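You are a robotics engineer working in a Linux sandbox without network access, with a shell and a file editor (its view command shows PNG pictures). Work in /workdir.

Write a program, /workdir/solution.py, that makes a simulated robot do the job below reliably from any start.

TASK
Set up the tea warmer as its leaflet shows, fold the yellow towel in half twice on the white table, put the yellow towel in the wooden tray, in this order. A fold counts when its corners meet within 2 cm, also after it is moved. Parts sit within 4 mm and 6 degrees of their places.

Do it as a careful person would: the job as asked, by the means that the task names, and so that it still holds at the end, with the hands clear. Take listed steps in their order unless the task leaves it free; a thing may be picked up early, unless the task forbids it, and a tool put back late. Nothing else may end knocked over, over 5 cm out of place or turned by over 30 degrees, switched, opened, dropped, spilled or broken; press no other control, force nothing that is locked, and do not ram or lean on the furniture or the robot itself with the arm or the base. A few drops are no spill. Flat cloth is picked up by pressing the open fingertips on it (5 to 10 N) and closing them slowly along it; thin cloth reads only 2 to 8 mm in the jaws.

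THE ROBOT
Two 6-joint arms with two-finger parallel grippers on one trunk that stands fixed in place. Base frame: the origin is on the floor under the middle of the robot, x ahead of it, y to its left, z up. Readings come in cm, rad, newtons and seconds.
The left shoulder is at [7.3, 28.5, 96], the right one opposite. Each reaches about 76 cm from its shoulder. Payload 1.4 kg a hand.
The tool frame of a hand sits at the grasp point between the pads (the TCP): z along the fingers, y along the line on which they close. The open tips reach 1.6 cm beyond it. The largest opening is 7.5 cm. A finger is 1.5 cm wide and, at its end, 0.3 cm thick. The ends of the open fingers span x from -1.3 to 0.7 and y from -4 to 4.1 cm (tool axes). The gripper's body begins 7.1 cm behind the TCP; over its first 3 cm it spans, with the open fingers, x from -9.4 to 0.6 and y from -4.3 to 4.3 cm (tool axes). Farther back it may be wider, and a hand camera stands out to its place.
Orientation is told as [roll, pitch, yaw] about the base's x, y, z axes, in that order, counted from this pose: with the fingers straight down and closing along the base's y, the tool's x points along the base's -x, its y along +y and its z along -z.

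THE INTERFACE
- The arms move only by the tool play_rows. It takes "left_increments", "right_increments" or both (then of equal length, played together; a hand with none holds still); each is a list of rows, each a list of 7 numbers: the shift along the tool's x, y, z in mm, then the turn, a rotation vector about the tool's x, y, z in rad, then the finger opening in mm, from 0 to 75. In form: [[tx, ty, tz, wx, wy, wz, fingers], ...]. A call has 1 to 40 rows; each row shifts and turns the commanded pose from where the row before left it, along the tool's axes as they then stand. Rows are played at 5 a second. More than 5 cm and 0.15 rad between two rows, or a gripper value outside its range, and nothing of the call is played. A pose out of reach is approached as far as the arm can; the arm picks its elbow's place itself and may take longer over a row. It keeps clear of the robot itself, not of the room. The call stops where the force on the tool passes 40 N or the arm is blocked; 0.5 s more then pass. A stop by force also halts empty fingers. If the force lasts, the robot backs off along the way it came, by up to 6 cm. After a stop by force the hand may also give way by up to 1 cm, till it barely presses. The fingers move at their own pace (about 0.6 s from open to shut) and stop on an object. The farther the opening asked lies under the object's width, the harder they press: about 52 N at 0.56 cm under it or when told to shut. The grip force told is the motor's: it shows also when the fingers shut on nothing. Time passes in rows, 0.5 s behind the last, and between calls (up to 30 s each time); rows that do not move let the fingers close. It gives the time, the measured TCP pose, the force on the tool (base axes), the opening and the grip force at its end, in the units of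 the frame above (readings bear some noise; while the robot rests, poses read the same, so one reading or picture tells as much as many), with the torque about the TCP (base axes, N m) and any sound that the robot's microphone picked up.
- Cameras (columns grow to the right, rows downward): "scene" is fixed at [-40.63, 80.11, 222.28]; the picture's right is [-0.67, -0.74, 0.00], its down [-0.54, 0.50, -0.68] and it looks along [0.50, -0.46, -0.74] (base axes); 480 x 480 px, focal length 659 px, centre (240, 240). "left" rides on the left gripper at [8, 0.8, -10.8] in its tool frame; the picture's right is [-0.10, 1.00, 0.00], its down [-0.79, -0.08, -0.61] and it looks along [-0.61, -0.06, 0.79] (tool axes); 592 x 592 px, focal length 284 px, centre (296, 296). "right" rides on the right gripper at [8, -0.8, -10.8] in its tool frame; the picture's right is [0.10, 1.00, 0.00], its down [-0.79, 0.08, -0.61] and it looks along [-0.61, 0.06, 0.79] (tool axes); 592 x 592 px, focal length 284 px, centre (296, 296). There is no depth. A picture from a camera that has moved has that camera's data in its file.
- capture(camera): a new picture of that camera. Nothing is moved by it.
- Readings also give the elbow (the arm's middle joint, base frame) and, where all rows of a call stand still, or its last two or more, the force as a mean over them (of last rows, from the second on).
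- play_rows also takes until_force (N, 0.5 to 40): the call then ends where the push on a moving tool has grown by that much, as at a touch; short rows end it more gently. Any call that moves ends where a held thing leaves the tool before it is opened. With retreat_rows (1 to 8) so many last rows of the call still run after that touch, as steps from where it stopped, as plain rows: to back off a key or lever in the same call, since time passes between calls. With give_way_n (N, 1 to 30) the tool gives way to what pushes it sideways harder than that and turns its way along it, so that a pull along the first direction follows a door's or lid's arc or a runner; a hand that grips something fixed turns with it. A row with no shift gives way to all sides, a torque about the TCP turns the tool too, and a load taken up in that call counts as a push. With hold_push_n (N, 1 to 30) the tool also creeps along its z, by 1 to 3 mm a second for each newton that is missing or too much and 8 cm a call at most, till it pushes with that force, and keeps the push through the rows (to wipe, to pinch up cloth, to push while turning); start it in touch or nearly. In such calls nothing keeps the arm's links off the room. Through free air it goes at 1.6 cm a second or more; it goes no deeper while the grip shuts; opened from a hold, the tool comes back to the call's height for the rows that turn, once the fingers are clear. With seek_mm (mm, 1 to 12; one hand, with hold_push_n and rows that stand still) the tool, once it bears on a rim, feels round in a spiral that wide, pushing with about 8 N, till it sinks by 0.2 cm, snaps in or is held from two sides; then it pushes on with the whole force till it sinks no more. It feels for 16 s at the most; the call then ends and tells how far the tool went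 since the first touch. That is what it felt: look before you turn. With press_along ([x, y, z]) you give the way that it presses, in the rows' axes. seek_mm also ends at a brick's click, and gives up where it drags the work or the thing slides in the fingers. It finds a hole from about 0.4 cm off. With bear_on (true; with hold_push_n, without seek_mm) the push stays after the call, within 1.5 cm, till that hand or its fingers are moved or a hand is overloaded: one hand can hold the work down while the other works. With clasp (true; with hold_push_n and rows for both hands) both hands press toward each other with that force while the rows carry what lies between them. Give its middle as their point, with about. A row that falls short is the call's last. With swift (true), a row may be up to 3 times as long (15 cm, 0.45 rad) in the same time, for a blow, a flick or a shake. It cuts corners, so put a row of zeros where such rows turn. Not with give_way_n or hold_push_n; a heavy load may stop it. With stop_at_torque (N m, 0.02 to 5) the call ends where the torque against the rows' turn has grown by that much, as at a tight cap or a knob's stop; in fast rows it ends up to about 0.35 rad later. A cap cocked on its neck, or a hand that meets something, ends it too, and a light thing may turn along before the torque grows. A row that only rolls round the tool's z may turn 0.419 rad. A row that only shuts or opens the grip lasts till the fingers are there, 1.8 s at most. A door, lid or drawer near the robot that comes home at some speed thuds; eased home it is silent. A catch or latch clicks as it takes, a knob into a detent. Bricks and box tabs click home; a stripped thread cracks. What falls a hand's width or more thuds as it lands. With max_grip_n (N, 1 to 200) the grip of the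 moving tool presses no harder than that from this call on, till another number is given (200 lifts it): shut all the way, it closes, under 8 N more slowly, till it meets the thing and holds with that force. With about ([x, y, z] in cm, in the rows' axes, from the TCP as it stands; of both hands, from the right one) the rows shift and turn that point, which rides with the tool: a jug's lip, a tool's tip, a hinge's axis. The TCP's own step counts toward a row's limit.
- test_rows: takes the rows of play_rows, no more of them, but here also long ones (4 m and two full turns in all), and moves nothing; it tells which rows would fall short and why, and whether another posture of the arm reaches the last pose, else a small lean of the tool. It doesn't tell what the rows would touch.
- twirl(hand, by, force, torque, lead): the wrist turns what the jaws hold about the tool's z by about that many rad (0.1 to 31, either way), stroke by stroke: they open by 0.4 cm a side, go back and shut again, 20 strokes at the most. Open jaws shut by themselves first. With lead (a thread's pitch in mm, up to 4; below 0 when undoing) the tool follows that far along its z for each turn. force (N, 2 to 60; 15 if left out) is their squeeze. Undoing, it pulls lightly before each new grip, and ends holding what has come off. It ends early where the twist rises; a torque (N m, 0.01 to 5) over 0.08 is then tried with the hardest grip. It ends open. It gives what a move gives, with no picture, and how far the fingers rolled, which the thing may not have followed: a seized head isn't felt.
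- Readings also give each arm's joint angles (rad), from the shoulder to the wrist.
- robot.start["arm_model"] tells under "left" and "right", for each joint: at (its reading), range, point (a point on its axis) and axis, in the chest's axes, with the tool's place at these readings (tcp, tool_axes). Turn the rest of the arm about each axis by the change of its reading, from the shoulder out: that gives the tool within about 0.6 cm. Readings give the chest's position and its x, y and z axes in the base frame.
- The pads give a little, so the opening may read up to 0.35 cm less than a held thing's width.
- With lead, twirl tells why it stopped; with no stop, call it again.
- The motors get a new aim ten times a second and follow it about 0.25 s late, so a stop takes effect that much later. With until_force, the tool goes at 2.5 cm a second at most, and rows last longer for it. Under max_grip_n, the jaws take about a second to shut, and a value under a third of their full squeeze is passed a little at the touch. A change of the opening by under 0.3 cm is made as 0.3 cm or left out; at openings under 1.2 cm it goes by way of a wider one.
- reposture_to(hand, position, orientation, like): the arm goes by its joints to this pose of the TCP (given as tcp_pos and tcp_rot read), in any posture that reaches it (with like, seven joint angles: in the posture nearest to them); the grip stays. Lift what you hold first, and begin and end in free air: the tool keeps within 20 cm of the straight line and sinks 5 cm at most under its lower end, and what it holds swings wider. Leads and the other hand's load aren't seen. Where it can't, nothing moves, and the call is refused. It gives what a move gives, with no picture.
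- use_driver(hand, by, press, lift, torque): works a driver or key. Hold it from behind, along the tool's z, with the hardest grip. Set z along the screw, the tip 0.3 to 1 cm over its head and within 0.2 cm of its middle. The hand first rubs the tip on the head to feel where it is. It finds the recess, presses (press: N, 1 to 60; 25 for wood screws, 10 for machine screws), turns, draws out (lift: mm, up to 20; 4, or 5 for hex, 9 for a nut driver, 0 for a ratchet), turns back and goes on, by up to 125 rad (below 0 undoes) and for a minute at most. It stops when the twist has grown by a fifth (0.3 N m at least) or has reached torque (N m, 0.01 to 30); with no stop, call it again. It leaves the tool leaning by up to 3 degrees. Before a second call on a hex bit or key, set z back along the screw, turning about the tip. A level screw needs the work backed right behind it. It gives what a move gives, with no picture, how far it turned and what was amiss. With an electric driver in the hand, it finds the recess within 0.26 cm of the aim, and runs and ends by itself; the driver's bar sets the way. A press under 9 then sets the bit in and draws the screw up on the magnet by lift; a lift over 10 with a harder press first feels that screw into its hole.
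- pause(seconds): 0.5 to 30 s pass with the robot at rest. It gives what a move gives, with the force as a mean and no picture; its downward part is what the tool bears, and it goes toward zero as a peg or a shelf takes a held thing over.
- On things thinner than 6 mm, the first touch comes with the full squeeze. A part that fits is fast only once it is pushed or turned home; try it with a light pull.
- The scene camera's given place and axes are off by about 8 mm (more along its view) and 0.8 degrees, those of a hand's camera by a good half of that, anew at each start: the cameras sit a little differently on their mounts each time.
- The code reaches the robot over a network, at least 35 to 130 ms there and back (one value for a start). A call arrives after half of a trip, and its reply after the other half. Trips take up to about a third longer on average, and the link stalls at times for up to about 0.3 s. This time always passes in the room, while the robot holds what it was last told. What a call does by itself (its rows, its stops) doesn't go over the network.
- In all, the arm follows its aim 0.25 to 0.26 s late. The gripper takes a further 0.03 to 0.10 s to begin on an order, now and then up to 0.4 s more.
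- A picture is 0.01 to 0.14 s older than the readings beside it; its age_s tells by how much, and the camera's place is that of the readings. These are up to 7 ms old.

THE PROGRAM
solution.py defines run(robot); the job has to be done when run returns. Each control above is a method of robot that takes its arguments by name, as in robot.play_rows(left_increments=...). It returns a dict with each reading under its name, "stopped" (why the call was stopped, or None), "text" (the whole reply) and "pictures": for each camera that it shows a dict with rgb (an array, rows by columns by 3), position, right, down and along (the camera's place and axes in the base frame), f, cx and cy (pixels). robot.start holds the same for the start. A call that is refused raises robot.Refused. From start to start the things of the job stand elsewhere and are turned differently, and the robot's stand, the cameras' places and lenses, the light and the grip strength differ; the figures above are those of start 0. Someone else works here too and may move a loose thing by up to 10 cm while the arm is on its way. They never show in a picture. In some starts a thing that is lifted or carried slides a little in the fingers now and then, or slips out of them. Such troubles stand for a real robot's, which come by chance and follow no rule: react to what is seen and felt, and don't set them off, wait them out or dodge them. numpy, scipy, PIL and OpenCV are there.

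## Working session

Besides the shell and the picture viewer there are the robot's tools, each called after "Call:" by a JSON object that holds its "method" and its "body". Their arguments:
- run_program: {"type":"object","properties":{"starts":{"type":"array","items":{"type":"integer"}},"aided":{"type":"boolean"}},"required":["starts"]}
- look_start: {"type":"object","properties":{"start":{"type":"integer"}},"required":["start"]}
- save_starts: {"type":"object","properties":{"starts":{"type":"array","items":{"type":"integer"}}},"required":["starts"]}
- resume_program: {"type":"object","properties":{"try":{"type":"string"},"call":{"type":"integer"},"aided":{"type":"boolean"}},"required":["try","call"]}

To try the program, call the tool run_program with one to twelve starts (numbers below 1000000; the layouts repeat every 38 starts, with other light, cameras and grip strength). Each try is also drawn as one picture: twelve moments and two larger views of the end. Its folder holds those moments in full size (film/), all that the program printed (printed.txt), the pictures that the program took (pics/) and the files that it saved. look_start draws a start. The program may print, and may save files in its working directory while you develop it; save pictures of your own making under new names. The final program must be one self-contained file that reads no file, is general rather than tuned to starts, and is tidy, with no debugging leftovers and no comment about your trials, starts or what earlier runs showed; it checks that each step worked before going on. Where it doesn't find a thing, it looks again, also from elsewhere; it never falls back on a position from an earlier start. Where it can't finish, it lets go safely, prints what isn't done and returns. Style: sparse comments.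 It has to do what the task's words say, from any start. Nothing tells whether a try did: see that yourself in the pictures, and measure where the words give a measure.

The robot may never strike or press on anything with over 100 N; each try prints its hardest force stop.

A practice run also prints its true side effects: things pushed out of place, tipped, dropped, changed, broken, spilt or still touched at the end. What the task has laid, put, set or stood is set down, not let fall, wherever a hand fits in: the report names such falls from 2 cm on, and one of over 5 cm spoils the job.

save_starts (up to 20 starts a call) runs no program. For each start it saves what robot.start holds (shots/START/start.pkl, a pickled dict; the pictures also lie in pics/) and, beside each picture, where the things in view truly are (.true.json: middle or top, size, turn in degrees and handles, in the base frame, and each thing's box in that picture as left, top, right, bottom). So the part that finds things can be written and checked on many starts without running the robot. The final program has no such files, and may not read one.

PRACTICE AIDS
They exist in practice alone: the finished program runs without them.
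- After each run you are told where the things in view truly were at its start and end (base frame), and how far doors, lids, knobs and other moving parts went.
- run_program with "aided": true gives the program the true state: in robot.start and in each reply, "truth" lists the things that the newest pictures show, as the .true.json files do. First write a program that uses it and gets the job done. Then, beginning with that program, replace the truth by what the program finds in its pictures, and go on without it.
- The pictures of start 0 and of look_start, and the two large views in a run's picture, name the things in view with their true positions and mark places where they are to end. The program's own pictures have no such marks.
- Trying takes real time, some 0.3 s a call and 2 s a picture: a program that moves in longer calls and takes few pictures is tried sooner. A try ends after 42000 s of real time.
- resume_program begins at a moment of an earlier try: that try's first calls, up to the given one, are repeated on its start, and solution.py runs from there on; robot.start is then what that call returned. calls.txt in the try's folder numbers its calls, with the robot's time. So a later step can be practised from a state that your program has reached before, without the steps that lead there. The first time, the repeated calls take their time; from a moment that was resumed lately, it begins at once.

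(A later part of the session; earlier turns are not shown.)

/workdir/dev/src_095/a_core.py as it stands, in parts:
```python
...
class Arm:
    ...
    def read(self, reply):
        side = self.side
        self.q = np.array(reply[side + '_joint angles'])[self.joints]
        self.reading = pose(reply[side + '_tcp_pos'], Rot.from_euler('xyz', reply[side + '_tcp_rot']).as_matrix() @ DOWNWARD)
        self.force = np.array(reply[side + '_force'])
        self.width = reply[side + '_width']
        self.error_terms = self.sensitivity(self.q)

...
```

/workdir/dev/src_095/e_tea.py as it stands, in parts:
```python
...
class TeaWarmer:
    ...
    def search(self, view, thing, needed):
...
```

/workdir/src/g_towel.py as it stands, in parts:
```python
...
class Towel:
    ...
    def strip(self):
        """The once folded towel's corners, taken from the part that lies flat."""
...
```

```bash
cd /workdir && cat > tools/seats.py <<'E'
import sys,re,glob,numpy as np
def vec(s): return np.array([float(x) for x in re.findall(r'-?\d+\.?\d*',s)])
def tr(line,k):
    m=re.search(k+r':(-?[\d.]+),(-?[\d.]+),(-?[\d.]+)',line); return None if not m else np.array([float(x) for x in m.groups()])[:2]
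for run in sys.argv[1:]:
    rows=[]
    for d in sorted(glob.glob(f'runs/{run}_*')):
        L=open(d+'/dev.txt').read().split('\n'); step=None; D={}
        for l in L:
            if l.startswith('== step'): step=l.split()[-1]
            if l.startswith('STATE'): step=None
            if step is None: continue
            s=l.strip()
            if s.startswith('hover'): D[step,'hover']=vec(s[s.index('['):s.index(']')])[:2]
            if s.startswith('down'): D[step,'down']=vec(s[s.index('['):s.index(']')])[:3]
            if s.startswith('PLACED '+step): D[step,'placed']=vec(s[s.index('['):s.index(']')])[:2]
            if s.startswith('TRUTH'):
                D[step,'truth']=l
        if ('lid','truth') not in D: continue
        T=D['lid','truth']
        r=np.r_[tr(T,'teapo'),D['infuser','hover'],D['infuser','down'],D['infuser','placed'],tr(D['infuser','truth'],'infus'),tr(T,'infus'),D['lid','down'][:2],D['lid','placed'],tr(T,'lid')]
        rows.append(r)
        f=lambda v:' '.join('%5.2f'%x for x in v)
        print(d[5:],'pot',f(r[:2]),'|inf hov',f(r[2:4]),'dn',f(r[4:7]),'pl',f(r[7:9]),'T',f(r[9:11]),'T2',f(r[11:13]),'|lid dn',f(r[13:15]),'pl',f(r[15:17]),'T',f(r[17:19]))
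    r=np.mean(rows,0); print('mean       ','pot',f(r[:2]),'|inf hov',f(r[2:4]),'dn',f(r[4:7]),'pl',f(r[7:9]),'T',f(r[9:11]),'T2',f(r[11:13]),'|lid dn',f(r[13:15]),'pl',f(r[15:17]),'T',f(r[17:19]))
E
python tools/seats.py 092 093 096
```

```text
092_start0 pot  0.10 -0.10 |inf hov  0.04 -0.05 dn  0.12 -0.06  0.93 pl  0.34 -0.32 T -0.10 -0.20 T2 -0.10 -0.20 |lid dn  0.04  0.12 pl -0.02  0.04 T -0.20  0.00
092_start10 pot  0.10 -0.10 |inf hov -0.03  0.03 dn  0.12  0.00  0.75 pl -0.11  0.05 T -0.10  0.00 T2  0.00  0.00 |lid dn  0.07  0.02 pl  0.07  0.00 T  0.00 -0.10
092_start11 pot  0.10  0.00 |inf hov -0.04 -0.02 dn -0.07 -0.09  0.68 pl -0.02  0.03 T  0.10  0.00 T2 -0.20 -0.10 |lid dn -0.06 -0.08 pl -0.06 -0.07 T -0.10 -0.10
092_start12 pot  0.10  0.00 |inf hov  0.03  0.02 dn  0.15  0.08  0.76 pl  0.06  0.09 T  0.10  0.10 T2  0.10  0.10 |lid dn  0.14 -0.05 pl  0.22 -0.03 T  0.10  0.00
092_start13 pot  0.10  0.00 |inf hov -0.05  0.01 dn  0.18  0.10  0.84 pl  0.12  0.10 T  0.10  0.10 T2  0.10  0.10 |lid dn  0.15  0.09 pl  0.19  0.11 T  0.10  0.10
092_start21 pot  0.00  0.00 |inf hov  0.06  0.00 dn -0.40  0.07  0.93 pl -0.37  0.24 T -0.10  0.20 T2 -0.20  0.10 |lid dn -0.04 -0.10 pl -0.00 -0.02 T -0.30  0.00
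092_start26 pot  0.20 -0.10 |inf hov  0.03  0.03 dn  0.06  0.06  0.79 pl -0.02 -0.09 T  0.00 -0.10 T2  0.00  0.00 |lid dn  0.02  0.02 pl  0.03  0.03 T  0.10  0.00
092_start32 pot  0.10  0.00 |inf hov  0.00  0.04 dn  0.03  0.03  0.66 pl  0.09 -0.24 T  0.00 -0.30 T2  0.10 -0.10 |lid dn  0.00  0.04 pl  0.09  0.04 T  0.20  0.00
092_start4 pot  0.00 -0.20 |inf hov  0.12  0.08 dn  0.07  0.03  0.86 pl  0.09  0.01 T  0.10 -0.10 T2  0.10 -0.10 |lid dn -0.00  0.08 pl  0.02  0.09 T  0.00  0.00
mean        pot  0.09 -0.06 |inf hov  0.02  0.02 dn  0.03  0.02  0.80 pl  0.02 -0.01 T  0.01 -0.03 T2 -0.01 -0.02 |lid dn  0.04  0.02 pl  0.06  0.02 T -0.01 -0.01
093_start39 pot  0.00  0.10 |inf hov  0.03 -0.00 dn -0.02 -0.05  0.88 pl -0.12  0.08 T -0.10  0.10 T2 -0.20  0.00 |lid dn  0.03 -0.09 pl  0.01 -0.02 T -0.30  0.00
093_start40 pot  0.00 -0.20 |inf hov -0.01 -0.00 dn -0.10  0.07  0.96 pl -0.09  0.08 T -0.10 -0.10 T2 -0.20 -0.10 |lid dn  0.05 -0.05 pl  0.11 -0.03 T -0.40 -0.10
093_start41 pot  0.30 -0.10 |inf hov -0.09 -0.01 dn  0.10 -0.01  1.07 pl  0.05 -0.05 T  0.10 -0.10 T2  0.40 -0.30 |lid dn  0.28  0.10 pl -0.26 -0.18 T  0.30 -0.30
093_start43 pot  0.00 -0.20 |inf hov -0.02 -0.02 dn  0.20 -0.02  0.62 pl  0.20  0.11 T  0.20  0.00 T2  0.20  0.00 |lid dn  0.20  0.04 pl  0.26  0.08 T  0.20  0.00
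093_start46 pot -0.20 -0.10 |inf hov -0.07  0.11 dn  0.20 -0.04  0.74 pl -0.00  0.01 T -0.10  0.00 T2 -0.50  0.00 |lid dn  0.44  0.12 pl -0.07  0.01 T -0.50  0.00
093_start47 pot -0.30 -0.10 |inf hov -0.03  0.06 dn -0.22 -0.09  0.86 pl -0.45  0.04 T -0.50  0.00 T2 -0.50  0.00 |lid dn  0.08 -0.04 pl  0.08 -0.01 T -0.50 -0.10
093_start53 pot -0.10 -0.10 |inf hov  0.06 -0.03 dn  0.24 -0.01  0.85 pl  0.09  0.03 T  0.10  0.00 T2  0.10  0.00 |lid dn -0.04  0.02 pl -0.05  0.00 T  0.00  0.00
093_start54 pot -0.20 -0.20 |inf hov  0.03 -0.01 dn -0.00 -0.08  0.91 pl -0.16 -0.27 T -0.30 -0.40 T2 -0.20 -0.40 |lid dn  0.05 -0.01 pl -0.02  0.02 T -0.10 -0.30
093_start61 pot -0.10 -0.20 |inf hov  0.02  0.08 dn  0.20 -0.16  0.65 pl -0.13 -0.09 T -0.10 -0.20 T2 -0.10 -0.20 |lid dn  0.04 -0.01 pl  0.09  0.02 T  0.00 -0.10
093_start69 pot  0.00 -0.10 |inf hov -0.00  0.02 dn -0.06 -0.10  0.76 pl -0.16 -0.01 T -0.10 -0.10 T2 -0.20 -0.20 |lid dn -0.04 -0.02 pl  0.14  0.07 T -0.30 -0.20
093_start72 pot  0.10 -0.20 |inf hov -0.03 -0.01 dn  0.10  0.08  1.21 pl -0.07 -0.06 T -0.20 -0.20 T2 -0.20 -0.20 |lid dn -0.08  0.05 pl -0.04  0.03 T -0.10 -0.10
mean        pot -0.05 -0.13 |inf hov -0.01  0.02 dn  0.06 -0.04  0.86 pl -0.08 -0.01 T -0.10 -0.09 T2 -0.13 -0.13 |lid dn  0.09  0.01 pl  0.02 -0.00 T -0.15 -0.11
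096_start45 pot  0.10  0.10 |inf hov  0.19  0.03 dn  0.42  0.00  0.95 pl  0.24 -0.03 T  0.30  0.00 T2  0.20  0.00 |lid dn  0.21  0.04 pl  0.10  0.05 T  0.30  0.10
096_start56 pot -0.10  0.00 |inf hov  0.15  0.03 dn  0.16  0.03  0.80 pl  0.13  0.25 T  0.10  0.20 T2  0.10  0.20 |lid dn  0.05 -0.08 pl  0.07 -0.03 T  0.10  0.00
096_start57 pot  0.00 -0.10 |inf hov  0.14 -0.05 dn  0.21 -0.10  1.05 pl  0.18 -0.02 T  0.20 -0.10 T2  0.10  0.00 |lid dn  0.11  0.13 pl  0.10  0.12 T  0.20  0.20
096_start58 pot  0.00  0.10 |inf hov  0.07  0.05 dn  0.10  0.06  0.89 pl  0.17  0.24 T  0.30  0.30 T2  0.30  0.30 |lid dn  0.13  0.02 pl  0.06  0.03 T  0.40  0.20
096_start60 pot -0.10  0.00 |inf hov  0.17  0.07 dn  0.18  0.07  0.72 pl -0.05  0.00 T -0.10  0.10 T2  0.00  0.20 |lid dn  0.07  0.09 pl  0.17  0.14 T  0.10  0.30
096_start62 pot  0.10  0.00 |inf hov  0.16  0.05 dn  0.48  0.05  0.68 pl  0.14  0.04 T  0.10  0.00 T2  0.10  0.00 |lid dn  0.16  0.08 pl  0.14  0.11 T  0.20  0.10
096_start65 pot  0.00  0.10 |inf hov  0.11  0.02 dn  0.34 -0.01  0.82 pl  0.11 -0.16 T  0.10 -0.20 T2  0.10 -0.20 |lid dn  0.06  0.03 pl  0.11  0.04 T  0.10 -0.10
096_start66 pot  0.20  0.10 |inf hov  0.12  0.07 dn  0.17  0.02  0.69 pl  0.26 -0.05 T  0.30  0.00 T2  0.20  0.00 |lid dn  0.08  0.09 pl -0.01  0.13 T  0.20  0.10
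096_start67 pot  0.00  0.00 |inf hov  0.06 -0.01 dn  0.27 -0.02  0.83 pl  0.01  0.03 T  0.00  0.00 T2  0.00  0.00 |lid dn  0.04 -0.09 pl  0.04 -0.09 T  0.00 -0.10
096_start68 pot  0.10  0.10 |inf hov  0.08  0.06 dn  0.14  0.06  1.06 pl -0.07  0.22 T  0.10  0.30 T2  0.10  0.20 |lid dn  0.17 -0.04 pl  0.16 -0.01 T  0.20  0.10
096_start71 pot  0.00  0.10 |inf hov  0.02  0.06 dn  0.12  0.08  0.79 pl  0.01  0.08 T  0.10  0.30 T2  0.20  0.30 |lid dn  0.11  0.05 pl  0.18  0.08 T  0.30  0.40
mean        pot  0.03  0.05 |inf hov  0.12  0.03 dn  0.24  0.02  0.84 pl  0.10  0.05 T  0.14  0.08 T2  0.13  0.09 |lid dn  0.11  0.03 pl  0.10  0.05 T  0.19  0.12
```

```bash
cd /workdir && cat src/c_vision.py
```

```text
# ---------------------------------------------------------------- pictures

HAND = 15  # label of the fingers in a rendering; parts are numbered from 1
CLEAR_ROWS = 385  # below this row a hand camera sees its own gripper


def ramp(v, low, high):
    return np.clip((v - low) / (high - low), 0, 1)


class View:
    """A white-balanced picture with the pose of its camera."""

    def __init__(self, picture, white):
        self.rgb = picture['rgb']
        self.f, self.centre = picture['f'], np.array([picture['cx'], picture['cy']])
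        self.pose = pose(picture['position'], turn(turn_of(np.c_[picture['right'], picture['down'], picture['along']])))
        image = cv2.GaussianBlur(self.rgb.astype(np.float32), (0, 0), 0.7)
        pixels = image[:CLEAR_ROWS:3, ::3].reshape(-1, 3) + 1
        if white is None:
            white = np.median(image[470:560, 230:370], axis=(0, 1))
        for spread in (0.2, 0.1, 0.06):
            ratio = pixels / white
            level = ratio.mean(1)
            neutral = np.ptp(ratio, axis=1) < spread * level
            neutral &= level > 0.65 * np.percentile(level, 90)
            if neutral.sum() > 300:
                white = np.median(pixels[neutral], axis=0)
        self.white = white
        self.image = image / white.astype(np.float32)
        self.likeness, self.lost = {}, []

    def project(self, X):
        Y = (X - self.pose[:3, 3]) @ self.pose[:3, :3]
        return Y[..., :2] / np.maximum(Y[..., 2:], 0.5) * self.f + self.centre, Y[..., 2]

    def like(self, colour):
        """How much each pixel looks like the colour, from 0 to 1."""
        if not self.likeness:
            r, g, b = cv2.split(cv2.GaussianBlur(self.image, (0, 0), 1.0))
            level = (r + g + b) / 3
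            green, yellow = (g - r) / (level + 0.1), ((r + g) / 2 - b) / (level + 0.1)
            neutral = ramp(green, 0.18, 0.08) * ramp(yellow, 0.25, 0.12)
            ground = cv2.blur(cv2.dilate(cv2.medianBlur(level, 5), np.ones((15, 15))), (15, 15))
            self.likeness = {
                'green': ramp(green, 0.08, 0.2) * ramp(yellow - green, 0.25, 0.1),
                'yellow': ramp(yellow, 0.12, 0.3) * ramp(green, 0.05, -0.02),
                'olive': ramp(yellow, 0.15, 0.3) * ramp(green, -0.06, 0.0) * ramp(yellow - green, 0.05, 0.2) * ramp(level, 0.7, 0.55),
                'brown': ramp(-green, 0.2, 0.35) * ramp(level, 0.75, 0.6),
                'table': ramp(np.hypot(green, yellow), 0.11, 0.07) * ramp(level, 0.25, 0.4),
                'black': ramp(level, 0.6, 0.4) * neutral,
                'grey': ramp(level / ground, 0.92, 0.72) * neutral * ramp(level, 0.15, 0.3),
            }
        return self.likeness[colour]


def lookup(image, pixels, outside=0):
    """Nearest values of a half-size or full-size map of the picture."""
    at = np.floor(pixels * (image.shape[1] / 592)).astype(int)
    inside = (at >= 0).all(-1) & (at[..., 0] < image.shape[1]) & (at[..., 1] < image.shape[0])
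    return np.where(inside, image[at[..., 1] * inside, at[..., 0] * inside], outside)


def render(view, clouds):
    """Half-size depth and label maps of labelled point clouds."""
    key = np.full((CLEAR_ROWS // 2, 296), 1e7, np.float32)
    for label, cloud in clouds:
        u, depth = view.project(cloud)
        keep = (depth > 2) & (u >= 0).all(1) & (u[:, 0] < 592) & (u[:, 1] < CLEAR_ROWS - 1)
        u = (u[keep] / 2).astype(int)
        np.minimum.at(key.ravel(), u[:, 1] * 296 + u[:, 0], (np.round(depth[keep] * 50) * 16 + label).astype(np.float32))
    key = cv2.erode(key, np.ones((3, 3))).astype(int)
    return key // 16 / 50, key % 16


def edge_offsets(image, pixels, normals, channels, reach):
    """Where along each normal its channel drops most sharply, and by how much."""
    s = np.arange(-np.ceil(reach.max()) - 2, np.ceil(reach.max()) + 2.1, 0.5)
    at = (pixels[:, None] + s[:, None] * normals[:, None] - 0.5).astype(np.float32)
    values = cv2.remap(image, at[..., 0], at[..., 1], cv2.INTER_LINEAR, borderMode=cv2.BORDER_REPLICATE)
    values = (values * channels[:, None]).sum(2)
    drop, s = values[:, :-4] - values[:, 4:], s[2:-2]
    drop = np.where((channels > 0).all(1, keepdims=True), abs(drop), drop)
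    near = s / reach[:, None]
    i, j = np.arange(len(drop)), (drop * np.exp(-0.5 * near ** 2) * (abs(near) <= 1)).argmax(1)
    for _ in range(3):
        j = np.clip(j, 1, len(s) - 2)
        j = np.clip(j + (drop[i, j + 1] > drop[i, j]) - (drop[i, j - 1] > drop[i, j]), 1, len(s) - 2)
    a, b, c = drop[i, j - 1], drop[i, j], drop[i, j + 1]
    return s[j] + 0.5 * np.clip(0.5 * (a - c) / np.minimum(a - 2 * b + c, -1e-6), -1, 1), b


def image_normals(view, X, N):
    """Pixels, unit normals in the picture, and pixels per cm of shift, for edge points X with normals N."""
    u, depth = view.project(X)
    n = (N @ view.pose[:3, :3])[:, :2]
    return u, unit(n), N * (view.f / np.maximum(depth, 0.5) / np.maximum(norm(n, axis=1), 1e-3))[:, None]


def camera_mount(view, reading, opening):
    """The camera's pose in the frame of the fingers, fitted to their outline in a picture of the empty hand."""
    sides = []
    for s in (1, -1):
        corners = (FINGER_OUTLINE + [0, opening / 2, 0]) * [1, s, 1]
        for a, b, n in zip(corners, corners[1:], (12, 12, 2, 4, 22)):
            sides += [np.r_[a + (b - a) * t, (b - a) * s] for t in 0.05 + 0.9 * (np.arange(n) + 0.5) / n]
    X, tangents = np.split(np.array(sides), 2, axis=1)
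    nominal, prior, fits = inv(reading) @ view.pose, np.repeat([0.35, 0.005], 3) ** -2.0, []
    images = np.log(view.image + 0.25), view.image * 1.6
    for shift in product((0, -0.45, 0.45), (0, -0.5, 0.5), (0, -0.8, 0.8)):
        view.pose = nominal @ pose(shift)
        for reach in (24, 18, 14, 10, 6, 4, 3, 2, 2)[2 * any(shift):]:
            N = unit(np.cross(tangents, X - view.pose[:3, 3]))
            u, n, a = image_normals(view, X, N * np.sign(N[0, 1]))
            e, strength = edge_offsets(images[reach <= 4], u, n, np.tile(DARK, (len(X), 1)), np.full(len(X), reach))
            w = (strength > 0.1) / (1 + (e / max(0.5, reach / 2.5)) ** 2) ** 2 / 0.09
            J = -np.c_[a, np.cross(X - view.pose[:3, 3], a)]
            step = np.linalg.solve(J.T @ (J * w[:, None]) + np.diag(prior), J.T @ (w * e) + prior * gap(view.pose, nominal))
            view.pose = nudged(view.pose, step)
        fits.append((view.pose, np.mean((abs(e) < 0.8) & (strength > 0.1))))
        if fits[-1][1] > 0.85:
            break
    return max(fits, key=lambda fit: fit[1])


# ---------------------------------------------------------------- what is where

OUTLINE_CHANNEL = {'green': GREEN, 'yellow': YELLOW, 'black': DARK, 'grey': DARK, 'olive': np.array([-0.3, 0.0, -0.7]),
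                   'brown': np.array([0.4, -0.5, -0.5])}
ON_TABLE = (0.5, 0.5, 0.02, 0.002, 0.002, 0.04)


class World:
    """One Kalman filter over the arms' errors and the parts' poses, fed by edges in the hand cameras' pictures."""

    def __init__(self, arms):
        self.arms = arms
        self.things = all_things()
        self.slots, size = {}, 0
        for item, n in [(arm, len(Arm.SPREAD)) for arm in arms] + [(thing, 6) for thing in self.things.values()]:
            self.slots[item], size = slice(size, size + n), size + n
        self.cov = np.eye(size)
        for arm in arms:
            self.forget(arm, Arm.SPREAD)

    def forget(self, item, spread):
        slot = self.slots[item]
        self.cov[slot], self.cov[:, slot] = 0, 0
        self.cov[slot, slot] = np.diag(np.square(spread))

    def loosen(self, thing, amount):
        """Allows for a shift on its base, or for a slide and a swing between the fingers."""
        if thing.holder is None:
            ways = np.diag([1, 1, 0, 0, 0, 0.1 * bool(thing.symmetry)])
        else:
            ways = np.diag([1, 0.2, 1, 0.04, 0.14, 0.04]) * ([1, 1, 1, 0, 0, 0] if thing.name == 'ball' else 1)
            ways[4, :3] = np.cross(ways[4, 3:], thing.pose[:3, 3])
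        self.cov[self.slots[thing], self.slots[thing]] += ways.T @ ways * amount ** 2

    def arm_moved(self, arm, before):
        local = slice(self.slots[arm].stop - 6, self.slots[arm].stop)
        keep = arm.persistence(before)
        arm.errors[-6:] *= keep
        self.cov[local] *= keep
        self.cov[:, local] *= keep
        self.cov[local, local] += np.diag((1 - keep ** 2) * Arm.SPREAD[-6:] ** 2)

    def doubt(self, arm):
        """Allows for the hand lying much farther from its reading than the model tells."""
        local = slice(self.slots[arm].stop - 6, self.slots[arm].stop)
        self.cov[local, local] += np.diag((5 * Arm.SPREAD[-6:]) ** 2)

    def put(self, thing, T, spread, arm):
        """Takes in a part where that arm sees it, so that it shares the arm's errors."""
        thing.pose, thing.holder = T, None
        self.forget(thing, spread)
        ray, link, first = T[:3, 3] - apply(arm.pose, arm.mount[:3, 3]), np.eye(len(self.cov)), self.slots[thing].start
        a = np.c_[np.eye(2), -ray[:2] / ray[2]]
        link[first:first + 2, self.slots[arm]] = np.c_[a, np.cross(T[:3, 3] - arm.pose[:3, 3], a)] @ arm.error_terms
        link[first + 5, self.slots[arm]] = arm.error_terms[5]
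        self.cov = link @ self.cov @ link.T

    def hold(self, thing, arm):
        thing.pose, thing.holder = inv(arm.pose) @ thing.pose, arm
        self.forget(thing, (0.03, 0.1, 0.03, 0.005, 0.005, 0.005))

    def known(self):
        return [thing for thing in self.things.values() if thing.pose is not None]

    def trusted(self, view, *also):
        return [thing for thing in self.known() if thing in also or thing not in view.lost]

    def clearance(self, poses, opening, skip=(), held=None, fingers=COARSE_FINGER):
        """For each pose of a hand, how far it and what it holds stay from the parts."""
        clouds = [both_fingers(fingers, opening), HAND_BODY] + ([apply(held.pose, held.tree.data[::5])] if held else [])
        slack = np.concatenate([np.full(len(cloud), s) for cloud, s in zip(clouds, (0.1, 0.6, 0.2))])
        T = np.array(poses)
        X = np.vstack(clouds) @ T[:, :3, :3].transpose(0, 2, 1) + T[:, None, :3, 3]
        room = np.where(slack > 0.5, X[..., 2] - TABLE - 1, 3.0)
        for thing in self.known():
            if thing.holder is None and thing not in skip:
                Y = apply(inv(thing.pose), X)
                near = (Y[..., 2] < thing.height + 3) & (norm(Y[..., :2], axis=2) < thing.radius + 3)
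                distance = thing.tree.query(Y[near], distance_upper_bound=3.6)[0]
                room[near] = np.minimum(room[near], distance - np.broadcast_to(slack, near.shape)[near])
        return room.min(1)

    def snapshot(self):
        return self.cov.copy(), [arm.errors.copy() for arm in self.arms], [thing.pose for thing in self.things.values()]

    def restore(self, snapshot):
        self.cov = snapshot[0].copy()
        for arm, errors in zip(self.arms, snapshot[1]):
            arm.errors = errors.copy()
        for thing, T in zip(self.things.values(), snapshot[2]):
            thing.pose = T

    def correct(self, x):
        for arm in self.arms:
            arm.errors = arm.errors + x[self.slots[arm]]
        for thing in self.known():
            thing.pose = nudged(thing.pose, x[self.slots[thing]])

    def rendering(self, view, arm, things):
        view.pose = arm.pose @ arm.mount
        labels = list(self.things.values())
        clouds = [(labels.index(thing) + 1, apply(thing.place, thing.cloud)) for thing in things]
        return render(view, clouds + [(HAND, apply(arm.pose, both_fingers(FINGER, arm.width)))])

    def visible_edges(self, view, arm, things):
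        depths, labels = self.rendering(view, arm, [thing for thing in self.known() if not thing.covered])
        colours = np.array(['table'] + [thing.colour for thing in self.things.values()] + ['hand'] * HAND)
        near_hand = cv2.dilate((labels == HAND).astype(np.uint8), np.ones((3, 3)))
        found = {}
        for thing in things:
            T = thing.place
            E = thing.edges(apply(inv(T), view.pose[:3, 3]))
            X = apply(T, E[:, :3])
            u, n, _ = image_normals(view, X, E[:, 3:6] @ T[:3, :3].T)
            depth = view.project(X)[1]
            outline = ~E[:, 6:].any(1)
            behind, within = colours[lookup(labels, u + 6 * n)], lookup(labels, u - 2 * n)
            ok = (u > 5).all(1) & (u[:, 0] < 587) & (depth > 3) & (lookup(near_hand, u, 1) == 0)
            ok &= (within == list(self.things).index(thing.name) + 1) & (lookup(depths, u) > depth - np.where(outline, 3.0, 1.0))
            ok &= ~outline | ((behind != thing.colour) & (behind != 'hand') & (lookup(depths, u + 6 * n) > depth - 0.5))
            E[outline, 6:] = OUTLINE_CHANNEL.get(thing.colour, 0)
            if thing.colour in ('black', 'grey'):
                E[outline & (behind == 'green'), 6:] = -GREEN
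            if ok.sum() >= 12:
                first = np.unique(np.c_[u[ok] // 4, outline[ok]], axis=0, return_index=True)[1]
                found[thing] = E[ok][first]
        return found

    def jacobian(self, arm, thing, X, a):
        """How the filter's terms move the part's points X along a, as seen from the hand."""
        J = np.zeros((len(X), len(self.cov)))
        J[:, self.slots[thing]] = np.c_[a, np.cross(X - thing.place[:3, 3], a)]
        if thing.holder is arm:
            J[:, self.slots[thing]] = J[:, self.slots[thing]] @ np.kron(np.eye(2), arm.pose[:3, :3])
        else:
            J[:, self.slots[arm]] = -np.c_[a, np.cross(X - arm.pose[:3, 3], a)] @ arm.error_terms
        return J

    def rough_step(self, view, arm, things):
        """Tries out the three main ways in which the filter's errors can shift the picture."""
        rows, flows = [], []
        for thing, E in self.visible_edges(view, arm, things).items():
            E = E[::1 + len(E) // 30]
            X = apply(thing.place, E[:, :3])
            u, n, _ = image_normals(view, X, E[:, 3:6] @ thing.place[:3, :3].T)
            slopes = np.stack([view.project(X + d)[0] - u for d in 0.01 * np.eye(3)], 2) * 100
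            rows.append(np.c_[u, n, E[:, 6:]])
            flows.append(self.jacobian(arm, thing, X.repeat(2, 0), slopes.reshape(-1, 3)))
        if not rows:
            return np.zeros(len(self.cov))
        (u, n, channels), root = np.split(np.vstack(rows), [2, 4], axis=1), np.linalg.cholesky(self.cov)
        shifts, sizes, ways = np.linalg.svd(np.vstack(flows) @ root, full_matrices=False)
        counts = np.minimum(sizes[:3] / np.sqrt(len(u)) * 1.6, (18, 12, 4)).astype(int)
        tries = np.stack(np.meshgrid(*(np.arange(-k, k + 1) * 4 / (k + 0.5) for k in counts)), -1).reshape(-1, 3)
        at = u + (tries * sizes[:3] @ shifts[:, :3].T).reshape(len(tries), -1, 2)
        inner, outer = (cv2.remap(view.image, (at + s * n).astype(np.float32), None, cv2.INTER_NEAREST,
                                  borderMode=cv2.BORDER_REPLICATE) for s in (-3, 3))
        drop = ((inner - outer) * channels).sum(2)
        scores = ramp(np.where((channels > 0).all(1), abs(drop), drop), 0.03, 0.2).mean(1) - 0.012 * (tries ** 2).sum(1)
        return root @ (tries[scores.argmax()] @ ways[:3])

    def fit(self, view, arm, things, rough=False):
        """Updates the filter from one picture. Gives, for each part in view, the share of its edges that were met."""
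        prior = np.linalg.inv(self.cov)
        x = self.rough_step(view, arm, things) if rough else np.zeros(len(self.cov))
        self.correct(x)
        for stage, widest in enumerate((12, 9, 7, 5, 4, 3, 2, 2) if rough else (28, 18, 11, 7, 4, 3, 2, 2)):
            view.pose = arm.pose @ arm.mount
            if stage in (0, 2, 4):
                edges = self.visible_edges(view, arm, things)
            info, pull, met = prior.copy(), -prior @ x, {}
            for thing, E in edges.items():
                T = thing.place
                X = apply(T, E[:, :3])
                u, n, a = image_normals(view, X, E[:, 3:6] @ T[:3, :3].T)
                J = self.jacobian(arm, thing, X, a)
                reach = np.clip(3 * np.sqrt(((J @ self.cov) * J).sum(1)) + 2, 2, widest)
                e, strength = edge_offsets(view.image, u, n, E[:, 6:], reach)
                noise = np.hypot(0.35, 0.025 * norm(a, axis=1))
                w = ramp(strength, 0.025, 0.1) / (1 + (e / np.maximum(1.3 * noise, reach / 3)) ** 2) ** 2
                w *= min(1, 40 / len(E)) / noise ** 2
                info += J.T @ (J * w[:, None])
                pull += J.T @ (w * e)
                met[thing] = np.mean((strength > 0.04) & (abs(e) < 0.6 + 1.5 * noise))
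            step = np.linalg.solve(info, pull)
            x += step
            self.correct(step)
        self.cov = np.linalg.inv(info)
        self.cov = (self.cov + self.cov.T) / 2
        for thing in self.known():  # what the linear model misses in a large correction
            self.loosen(thing, 0.3 * norm(x[self.slots[thing]][:2]))
        view.pose = arm.pose @ arm.mount
        view.edges = edges
        return met

    def match(self, view, thing, E, origins, free):
        """Colour contrast across the edges E for each origin, scaled down where they are hidden."""
        steps = (-0.9, 0.5) if thing.colour in ('green', 'brown') and len(origins) > 1 else (-0.3, 0.3)
        inner, outer = (view.project(origins[:, None] + E[:, :3] + s * E[:, 3:6])[0] for s in steps)
        seen = lookup(free, inner) & lookup(free, outer)
        like = view.like(thing.colour)
        contrast = ((lookup(like, inner) - lookup(like, outer)) * seen).sum(1)
        score = contrast / np.maximum(seen.sum(1), 0.75 * len(E))
        if thing.colour == 'yellow':
            halo = view.project(origins[:, None] + around(17) * (thing.radius + 1.3) + UP)[0]
            seen = lookup(free, halo)
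            score *= ramp((lookup(view.like('table'), halo) * seen).sum(1) / np.maximum(seen.sum(1), 1), 0.35, 0.65)
        return score

    def candidates(self, view, arm, thing, z, low, high):
        others = [other for other in self.known() if other is not thing and other.name != 'dish']
        free = self.rendering(view, arm, others)[1] == 0
        grid = np.stack(np.meshgrid(*[np.arange(-3.8, 4, 0.4)] * 2, [0.0]), -1).reshape(-1, 3)
        tiles = np.stack(np.meshgrid(*(np.arange(a + 4, b + 3.9, 8) for a, b in zip(low, high)), [z]), -1).reshape(-1, 3)
        origins, scores = [tiles[:1]], [0]
        for tile in tiles[(abs(view.project(tiles)[0] - [296, 190]) < [380, 270]).all(1)]:
            E = thing.edges(view.pose[:3, 3] - tile, 1 if thing.symmetry in (90, 360) else None)
            E = E[~E[:, 6:].any(1)] if thing.outlined else E[~(E[:, 6:] > 0).all(1)]
            E = E[outermost(E, view.pose[:3, 3] - tile)] if thing.colour != 'black' else E
            origins.append(tile + grid)
            scores.append(self.match(view, thing, E[::max(1, len(E) // 45)], origins[-1], free))
        origins, scores = np.vstack(origins), np.hstack(scores) * 1.0
        scores *= ((origins[:, :2] > low) & (origins[:, :2] < high)).all(1)
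        for _ in range(3):
            best = scores.argmax()
            if scores[best] < 0.45:
                return
            yield origins[best], scores[best]
            scores[norm(origins - origins[best], axis=1) < 3] = 0

    def scan_yaw(self, view, arm, thing):
        """Turns a part about its axis to where its notches, arms or handle show best."""
        free = self.rendering(view, arm, [])[1] == 0
        origin = thing.place[:3, 3]
        if thing.name == 'warmer':
            u = view.project(origin + around(721)[:-1, None] * np.linspace(5.72, 6.0, 4)[:, None] + 5 * UP)[0]
            at = (u - 0.5).astype(np.float32)
            rim = np.log(cv2.remap(view.image, at[..., 0], at[..., 1], cv2.INTER_LINEAR).mean(1) + 0.05)
            seen = ndimage.minimum_filter1d(lookup(free, u).all(1), 21, mode='wrap')
            odd = ramp(norm(rim - ndimage.median_filter(rim, (61, 1), mode='wrap'), axis=1), 0.05, 0.25) * seen
            window = 1.5 * (abs(np.arange(-30, 31)) <= 10) - 0.5
            scores = ndimage.convolve1d(odd, window / 42, mode='wrap').reshape(4, -1).sum(0)
            yaws = np.arange(180) / 2
        else:
            yaws, scores = np.arange(0, thing.symmetry, thing.symmetry / 90), []
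            for yaw in yaws:
                R = turn(UP * np.radians(yaw))
                E = thing.edges((view.pose[:3, 3] - origin) @ R)
                E = E[norm(E[:, :2], axis=1) > (2.6 if thing.name == 'grate' else 6.0)][::3]
                scores.append(self.match(view, thing, np.c_[E[:, :3] @ R.T, E[:, 3:6] @ R.T], origin[None], free)[0])
        return yaws[np.argmax(scores)], np.max(scores)

    def best_of(self, view, arm, thing, poses, keep=False):
        """Fits the part from each of the poses and takes the one whose edges are met best."""
        before, fits = self.snapshot(), []
        for T in ([None] if keep else []) + poses:
            self.restore(before)
            if T is not None:
                self.put(thing, T, ON_TABLE, arm)
            share = self.fit(view, arm, self.trusted(view, thing)).get(thing, 0)
            fits.append(((share - 0.7) * len(view.edges.get(thing, ())) + 8 * (T is None), share, self.snapshot()))
        _, share, state = max(fits, key=lambda fit: fit[0])
        self.restore(state)
        return share

    def turns(self, view, arm, thing):
        """The poses that a scan round the part's axis suggests."""
        yaw = self.scan_yaw(view, arm, thing)[0] if thing.name != 'tray' else 0.0
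        return [pose(thing.pose[:3, 3], turn(UP * np.radians(yaw + flip))) for flip in range(0, thing.symmetry, 180)]

    def find(self, view, arm, thing, low, high, z=TABLE, needed=0.42):
        """Searches a rectangle for a part standing at height z and takes the best fit into the filter."""
        thing.pose, thing.holder = None, None
        before, best = self.snapshot(), (needed, None)
        for origin, score in list(self.candidates(view, arm, thing, z, low, high)):
            if score < best[0]:
                break
            self.restore(before)
            poses = [pose(origin)]
            if thing.symmetry:
                self.put(thing, poses[0], ON_TABLE, arm)
                if thing.colour == 'green':
                    self.fit(view, arm, self.trusted(view, thing))
                poses = self.turns(view, arm, thing)
                self.restore(before)
            share = self.best_of(view, arm, thing, poses)
            log('     cand', thing.name, origin, round(score, 2), round(share, 2))
            if share ** 2 * score > best[0]:
                best = share ** 2 * score, self.snapshot()
        self.restore(best[1] or before)
        return best[1] is not None


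def outermost(E, eye):
    """Which edges lie on the hull of the whole figure."""
    rays = E[:, :3] - eye
    rays = rays[:, :2] / rays[:, 2:]
    sides = ConvexHull(rays).equations
    return (rays @ sides[:, :2].T + sides[:, 2]).max(1) > -0.15 / eye[2]
```

```bash
cd /workdir && awk '/STATE state3/,0' runs/096_start58/dev.txt | sed 's/  */ /g' | cut -c1-260 | head -20; echo; awk '/== step lid/,/cand/' runs/096_start55/dev.txt | sed 's/  */ /g' | cut -c1-240 | tail -22; for d in runs/096_* runs/093_*; do awk '/STATE state3/,0' $d/dev.txt | grep -E "PLACED|unseen" | sed 's/  */ /g' | tr '\n' ' '; echo; done
```

```text
STATE state3.pkl call 391
 #392 t544 r n13 [ 51.22 -23.66 96.74] [ -3. -12. 3.] F [-3.7, -1.3, -1.2] w 7.49 0.1 2.6s
 travel right [ 51.4 -24.39 96.45] 0 height 99.0 miss [ 0.11 -0.2 -0.23]
 #393 capture {'camera': 'right'} 0.6s
 met warme:0.80/10 teapo:0.99/138 lid:0.96/27 
 PLACED teapot [-0.03 -0.02 0.03 7.11 0.34]
Traceback (most recent call last):
 File "solution.py", line 2091, in run
 steps[0][1]()
 ~~~~~~~~~~~^^
 File "solution.py", line 1354, in check
 raise Failed('the %s has shifted' % name)
<run_path>.Failed: the teapot has shifted

 #394 t546 l n4 [45.77 29.07 96.87] [ 0. -5. 13.] F [-1.5, 0.1, -1.1] w 0.0 44.4 1.1s
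 #395 t548 l n9 [27.8 39.03 98.68] [-1. -7. -2.] F [0.5, -0.6, 1.1] w 0.0 45.1 1.6s
 travel left [27. 40. 99.] 0 height 99.0 miss [-0.5 -0.03 -0.19]
 #396 t552 r n13 [ 26.78 -39.98 98.73] [-4. -9. 3.] F [0.5, -0.2, 0.3] w 7.49 0.0 2.0s
 travel right [ 27. -40. 99.] 0 height 99.0 miss [-0.12 0.01 0.29]

 #194 t208 r n2 [ 34.02 -53.58 79.2 ] [ -0. -14. -25.] F [-1.8, 1.4, 1.6] w 3.87 0.1 0.7s
 #195 capture {'camera': 'right'} 0.8s
 met lid:0.96/91 
 #196 t208 r n1 [ 33.99 -53.61 78.25] [ -1. -14. -25.] F [-0.8, 0.6, 0.7] w 3.87 0.1 0.6s
 #197 capture {'camera': 'right'} 1.1s
 met lid:0.90/88 
 at grip [-0.03 0.1 0.03]
 #198 t211 r n3 [ 33.97 -53.58 78.11] [ -1. -14. -25.] F [0.4, -0.3, 0.3] w 2.07 22.6 {'max_grip_n': 25} 1.9s
 gripped 2.07
 #199 capture {'camera': 'right'} 1.0s
 met lid:0.87/85 
 #200 t212 r n4 [ 33.78 -53.38 79.63] [ -0. -13. -25.] F [-1.8, 1.0, 0.0] w 2.07 22.6 1.5s
 #201 capture {'camera': 'right'} 0.9s
 met lid:0.88/86 
 #202 t214 r n23 [ 33.88 -53.25 93.44] [ -1. -13. -25.] F [-1.3, 0.6, -0.4] w 0.0 0.5 stopped in row 6 (right hand): the held thing left the tool; the commanded 2.2s
 SLIPPED lid [-15.43 -28.89 1.72 0. 0.9 ]
 #203 t216 r n5 [ 33.74 -53.22 100.47] [ -1. -13. -25.] F [-1.1, 0.7, -1.2] w 0.0 0.5 1.1s
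 #204 t218 r n8 [ 36.34 -35.91 98.58] [ 1. -13. -5.] F [0.9, -0.8, -0.1] w 0.0 0.7 1.5s
 travel right [ 36. -36. 99.] 0 height 100.4 miss [-0.23 -0.11 0.34]
 #205 capture {'camera': 'right'} 0.8s
 met warme:0.97/59 teapo:0.89/63 infus:0.92/75 
 cand lid [ 33.8 -55. 74. ] 0.88 1.0
 PLACED teapot [ 0.03 -0.05 0.03 0.98 0.54]  PLACED lid [0.07 0.02 0.04 0. 0.32] 

 PLACED teapot [-0.08 -0.01 0.04 0.7 0.27]  PLACED lid [ 0.01 -0.04 0.02 0. 1.08] 
 PLACED teapot [ 0.05 -0.22 0.01 1.31 0.36]  PLACED lid [0.08 0.07 0.05 0. 0.4 ] 
 PLACED teapot [-0.03 -0.02 0.03 7.11 0.34] 
 PLACED teapot [-0.17 -0.03 0.04 1.38 0.25]  PLACED lid [0.21 0.26 0.11 0. 0.02] 
 PLACED teapot [ 0.12 -0.07 0.03 1.94 0.35]  PLACED lid [0.13 0.05 0.13 0. 0.18] 
 PLACED teapot [-0.02 -0.05 0.04 0.72 0.49]  PLACED lid [0.17 0. 0.03 0. 0.05] 
 PLACED teapot [ 0.03 0.15 0.05 -0.36 0.28]  PLACED lid [-0.1 0.15 0.15 0. 0.92] 
 PLACED teapot [-0.08 -0.1 0.01 0.51 0.34]  PLACED lid [-0.04 -0.15 0.08 0. 0.47] 
 PLACED teapot [ 0.07 -0.04 0.02 1.06 0.39]  PLACED lid [ 0.19 -0.06 -0. 0. 0.14] 
 PLACED teapot [ 0.03 0.1 0.04 -0.75 0.41]  PLACED lid [0.3 0.27 0.07 0. 0.32] 
 PLACED teapot [-0.07 0.06 0.03 0.88 0.34]  PLACED lid [-0.15 -0.06 0.05 0. 0.54] 
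 PLACED teapot [-0.13 -0.31 0.04 0.62 0.49]  PLACED lid [ 0.07 -0.03 0.05 0. 0.26] 
 PLACED teapot [ 0.21 -0.2 0.02 1.08 0.34]  PLACED lid [-0.5 -0.16 0.02 0. 0.04] 
 PLACED teapot [-0.01 -0.25 -0.02 0.28 0.25]  PLACED lid [0.26 0.08 0.04 0. 0.3 ] 

 PLACED teapot [-0.29 -0.04 -0. 0.51 0.35]  PLACED lid [-0.08 -0.02 0.07 0. 0.54] 

 PLACED teapot [-0.02 -0.28 0.02 3.19 0.58]  PLACED lid [0.15 0.01 0. 0. 0.77] 
 PLACED teapot [-0.17 -0.16 0.05 0.82 0.36]  PLACED lid [ 0. -0.07 0.02 0. 0.78] 
 PLACED teapot [-0.16 -0.2 -0. -0.29 0.18]  PLACED lid [ 0.04 -0.02 0.05 0. 0.22] 
 PLACED teapot [ 0.03 -0.18 -0.04 -0.34 0.22]  PLACED lid [ 0.33 0.11 -0.01 0. 0.65] 
 PLACED teapot [-0. -0.31 0.06 0.13 0.49]  PLACED lid [-0.01 0. 0.05 0. 0.18] 
```

```bash
cd /workdir && awk '/down \[0.02 0/,/not seated/' runs/096_start55/dev.txt | sed 's/  */ /g' | cut -c1-200; grep -n "down \[" runs/096_start55/dev.txt | tail -4 | cut -c1-80; awk '/== step lid/,/STATE/' runs/096_start58/dev.txt | tail -16 | sed 's/  */ /g' | cut -c1-200; sed -n 1,40p tools/ov.py
```

```text
 down [0.02 0. 0.1 0. 0.14] drop 0.0 None
 #253 t260 r n2 [ 49.29 -24.14 91.72] [ -1. -12. -5.] F [0.3, -0.2, -0.3] w 2.88 0.0 3.2s
 #254 t261 r n5 [ 49.34 -24.14 96.86] [ -1. -13. -5.] F [-1.9, -0.7, -0.2] w 2.88 0.0 1.1s
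 #255 t264 r n9 [ 48.08 -23.92 99.52] [ 3. -39. -7.] F [0.0, 0.6, 1.0] w 2.88 0.2 1.7s
 travel right [ 47.87 -23.89 100. ] 0 height 100.0 miss [-0.04 0.1 0.26]
 #256 capture {'camera': 'right'} 1.4s
 wide lid 0.57 0.65
 met teapo:0.95/87 lid:0.51/39 
! unseen lid
 #257 t267 r n9 [ 48.67 -23.37 100.09] [ 3. -40. -36.] F [-0.6, -1.6, -1.1] w 2.88 0.1 1.7s
 travel right [ 48.38 -23.32 100.1 ] -30 height 100.1 miss [ 0.07 0.06 -0.13]
 #258 capture {'camera': 'right'} 0.9s
 met teapo:0.81/124 lid:0.72/43 
 PLACED lid [ 0.21 -0.01 0.01 0. 4.53]
! not seated lid
436:   down [-0.09 -0.04  1.2   0.    0.51] drop 0.0 stopped in row 5 (right han
450:   down [ 0.   -0.09  1.16  0.    0.41] drop 0.0 stopped in row 5 (right han
476:   down [-0.01  0.12  0.31  0.    5.43] drop 0.0 None
487:   down [0.02 0.   0.1  0.   0.14] drop 0.0 None
 travel right [ 47.1 -23.59 99.75] 0 height 99.7 miss [-0.14 0.02 0.01]
 #219 capture {'camera': 'right'} 0.8s
 wide lid 0.59 0.56
 met teapo:0.96/99 lid:0.42/40 
! unseen lid
 #220 t254 r n9 [ 47.79 -22.68 100.38] [ -3. -43. -28.] F [-0.8, 0.3, -0.9] w 2.79 0.0 1.9s
 travel right [ 47.72 -22.62 99.84] -30 height 99.8 miss [-0.01 0.13 -0.14]
 #221 capture {'camera': 'right'} 0.6s
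 met teapo:0.83/115 lid:0.79/43 
 PLACED lid [0.06 0.03 0.05 0. 0.8 ]
TRUTH teali:0.0,0.0,0.0 | grate:0.0,0.0,-0.0 y0 | teapo:0.0,0.1,-0.0 y0 | ginge:0.1,-0.1,0.0 | infus:0.3,0.3,0.0 | ball:0.2,0.2,0.3 t5 | lid:0.4,0.2,0.1
 #222 t258 r n15 [ 26.83 -40.07 98.95] [-4. -9. 2.] F [0.7, -0.5, 0.1] w 2.79 0.1 2.4s
 travel right [ 27. -40. 99.] 0 height 100.0 miss [-0.13 -0.1 0.06]
 #223 capture {'camera': 'scene'} 0.9s
TRUTH teali:0.0,0.0,0.0 | grate:0.0,0.0,-0.0 y0 | teapo:0.0,0.1,-0.0 y0 | ginge:0.1,-0.1,0.0 | infus:0.3,0.3,0.0 | ball:0.2,0.2,0.3 t5 | lid:0.4,0.2,0.1
STATE state0.pkl call 223
"""ov.py cols w crop run:call,call ... -> view/m.png (edge overlays)"""
import sys,glob,cv2,numpy as np
cols,w=int(sys.argv[1]),int(sys.argv[2]); c=list(map(int,sys.argv[3].split(',')))
ims=[]
for a in sys.argv[4:]:
    run,sel=a.split(':'); fs=sorted(glob.glob(f'/workdir/runs/{run}/ov_*.jpg')); by={int(f[-7:-4]):f for f in fs}; ks=sorted(by)
    for s in sel.split(','):
        for k in ([k for k in ks if int(s.split('-')[0])<=k<=int(s.split('-')[1])] if '-' in s[1:] else [ks[int(s)] if s[0]=='-' else min(ks,key=lambda k:abs(k-int(s)))]):
            im=cv2.imread(by[k])[c[1]:c[3],c[0]:c[2]]; im=cv2.resize(im,None,fx=w/im.shape[1],fy=w/im.shape[1],interpolation=cv2.INTER_CUBIC)
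            cv2.putText(im,f'{run} #{k}',(3,13),0,.45,(0,0,255),1,16); ims.append(im)
ims+=[ims[0]*0]*(-len(ims)%cols)
cv2.imwrite('/workdir/view/m.png',np.vstack([np.hstack(ims[i:i+cols]) for i in range(0,len(ims),cols)]))
```

```bash
cd /workdir && python tools/ov.py 2 640 170,60,430,300 096_start55:256,258 096_start58:219,221
```

```text
(no output)
```

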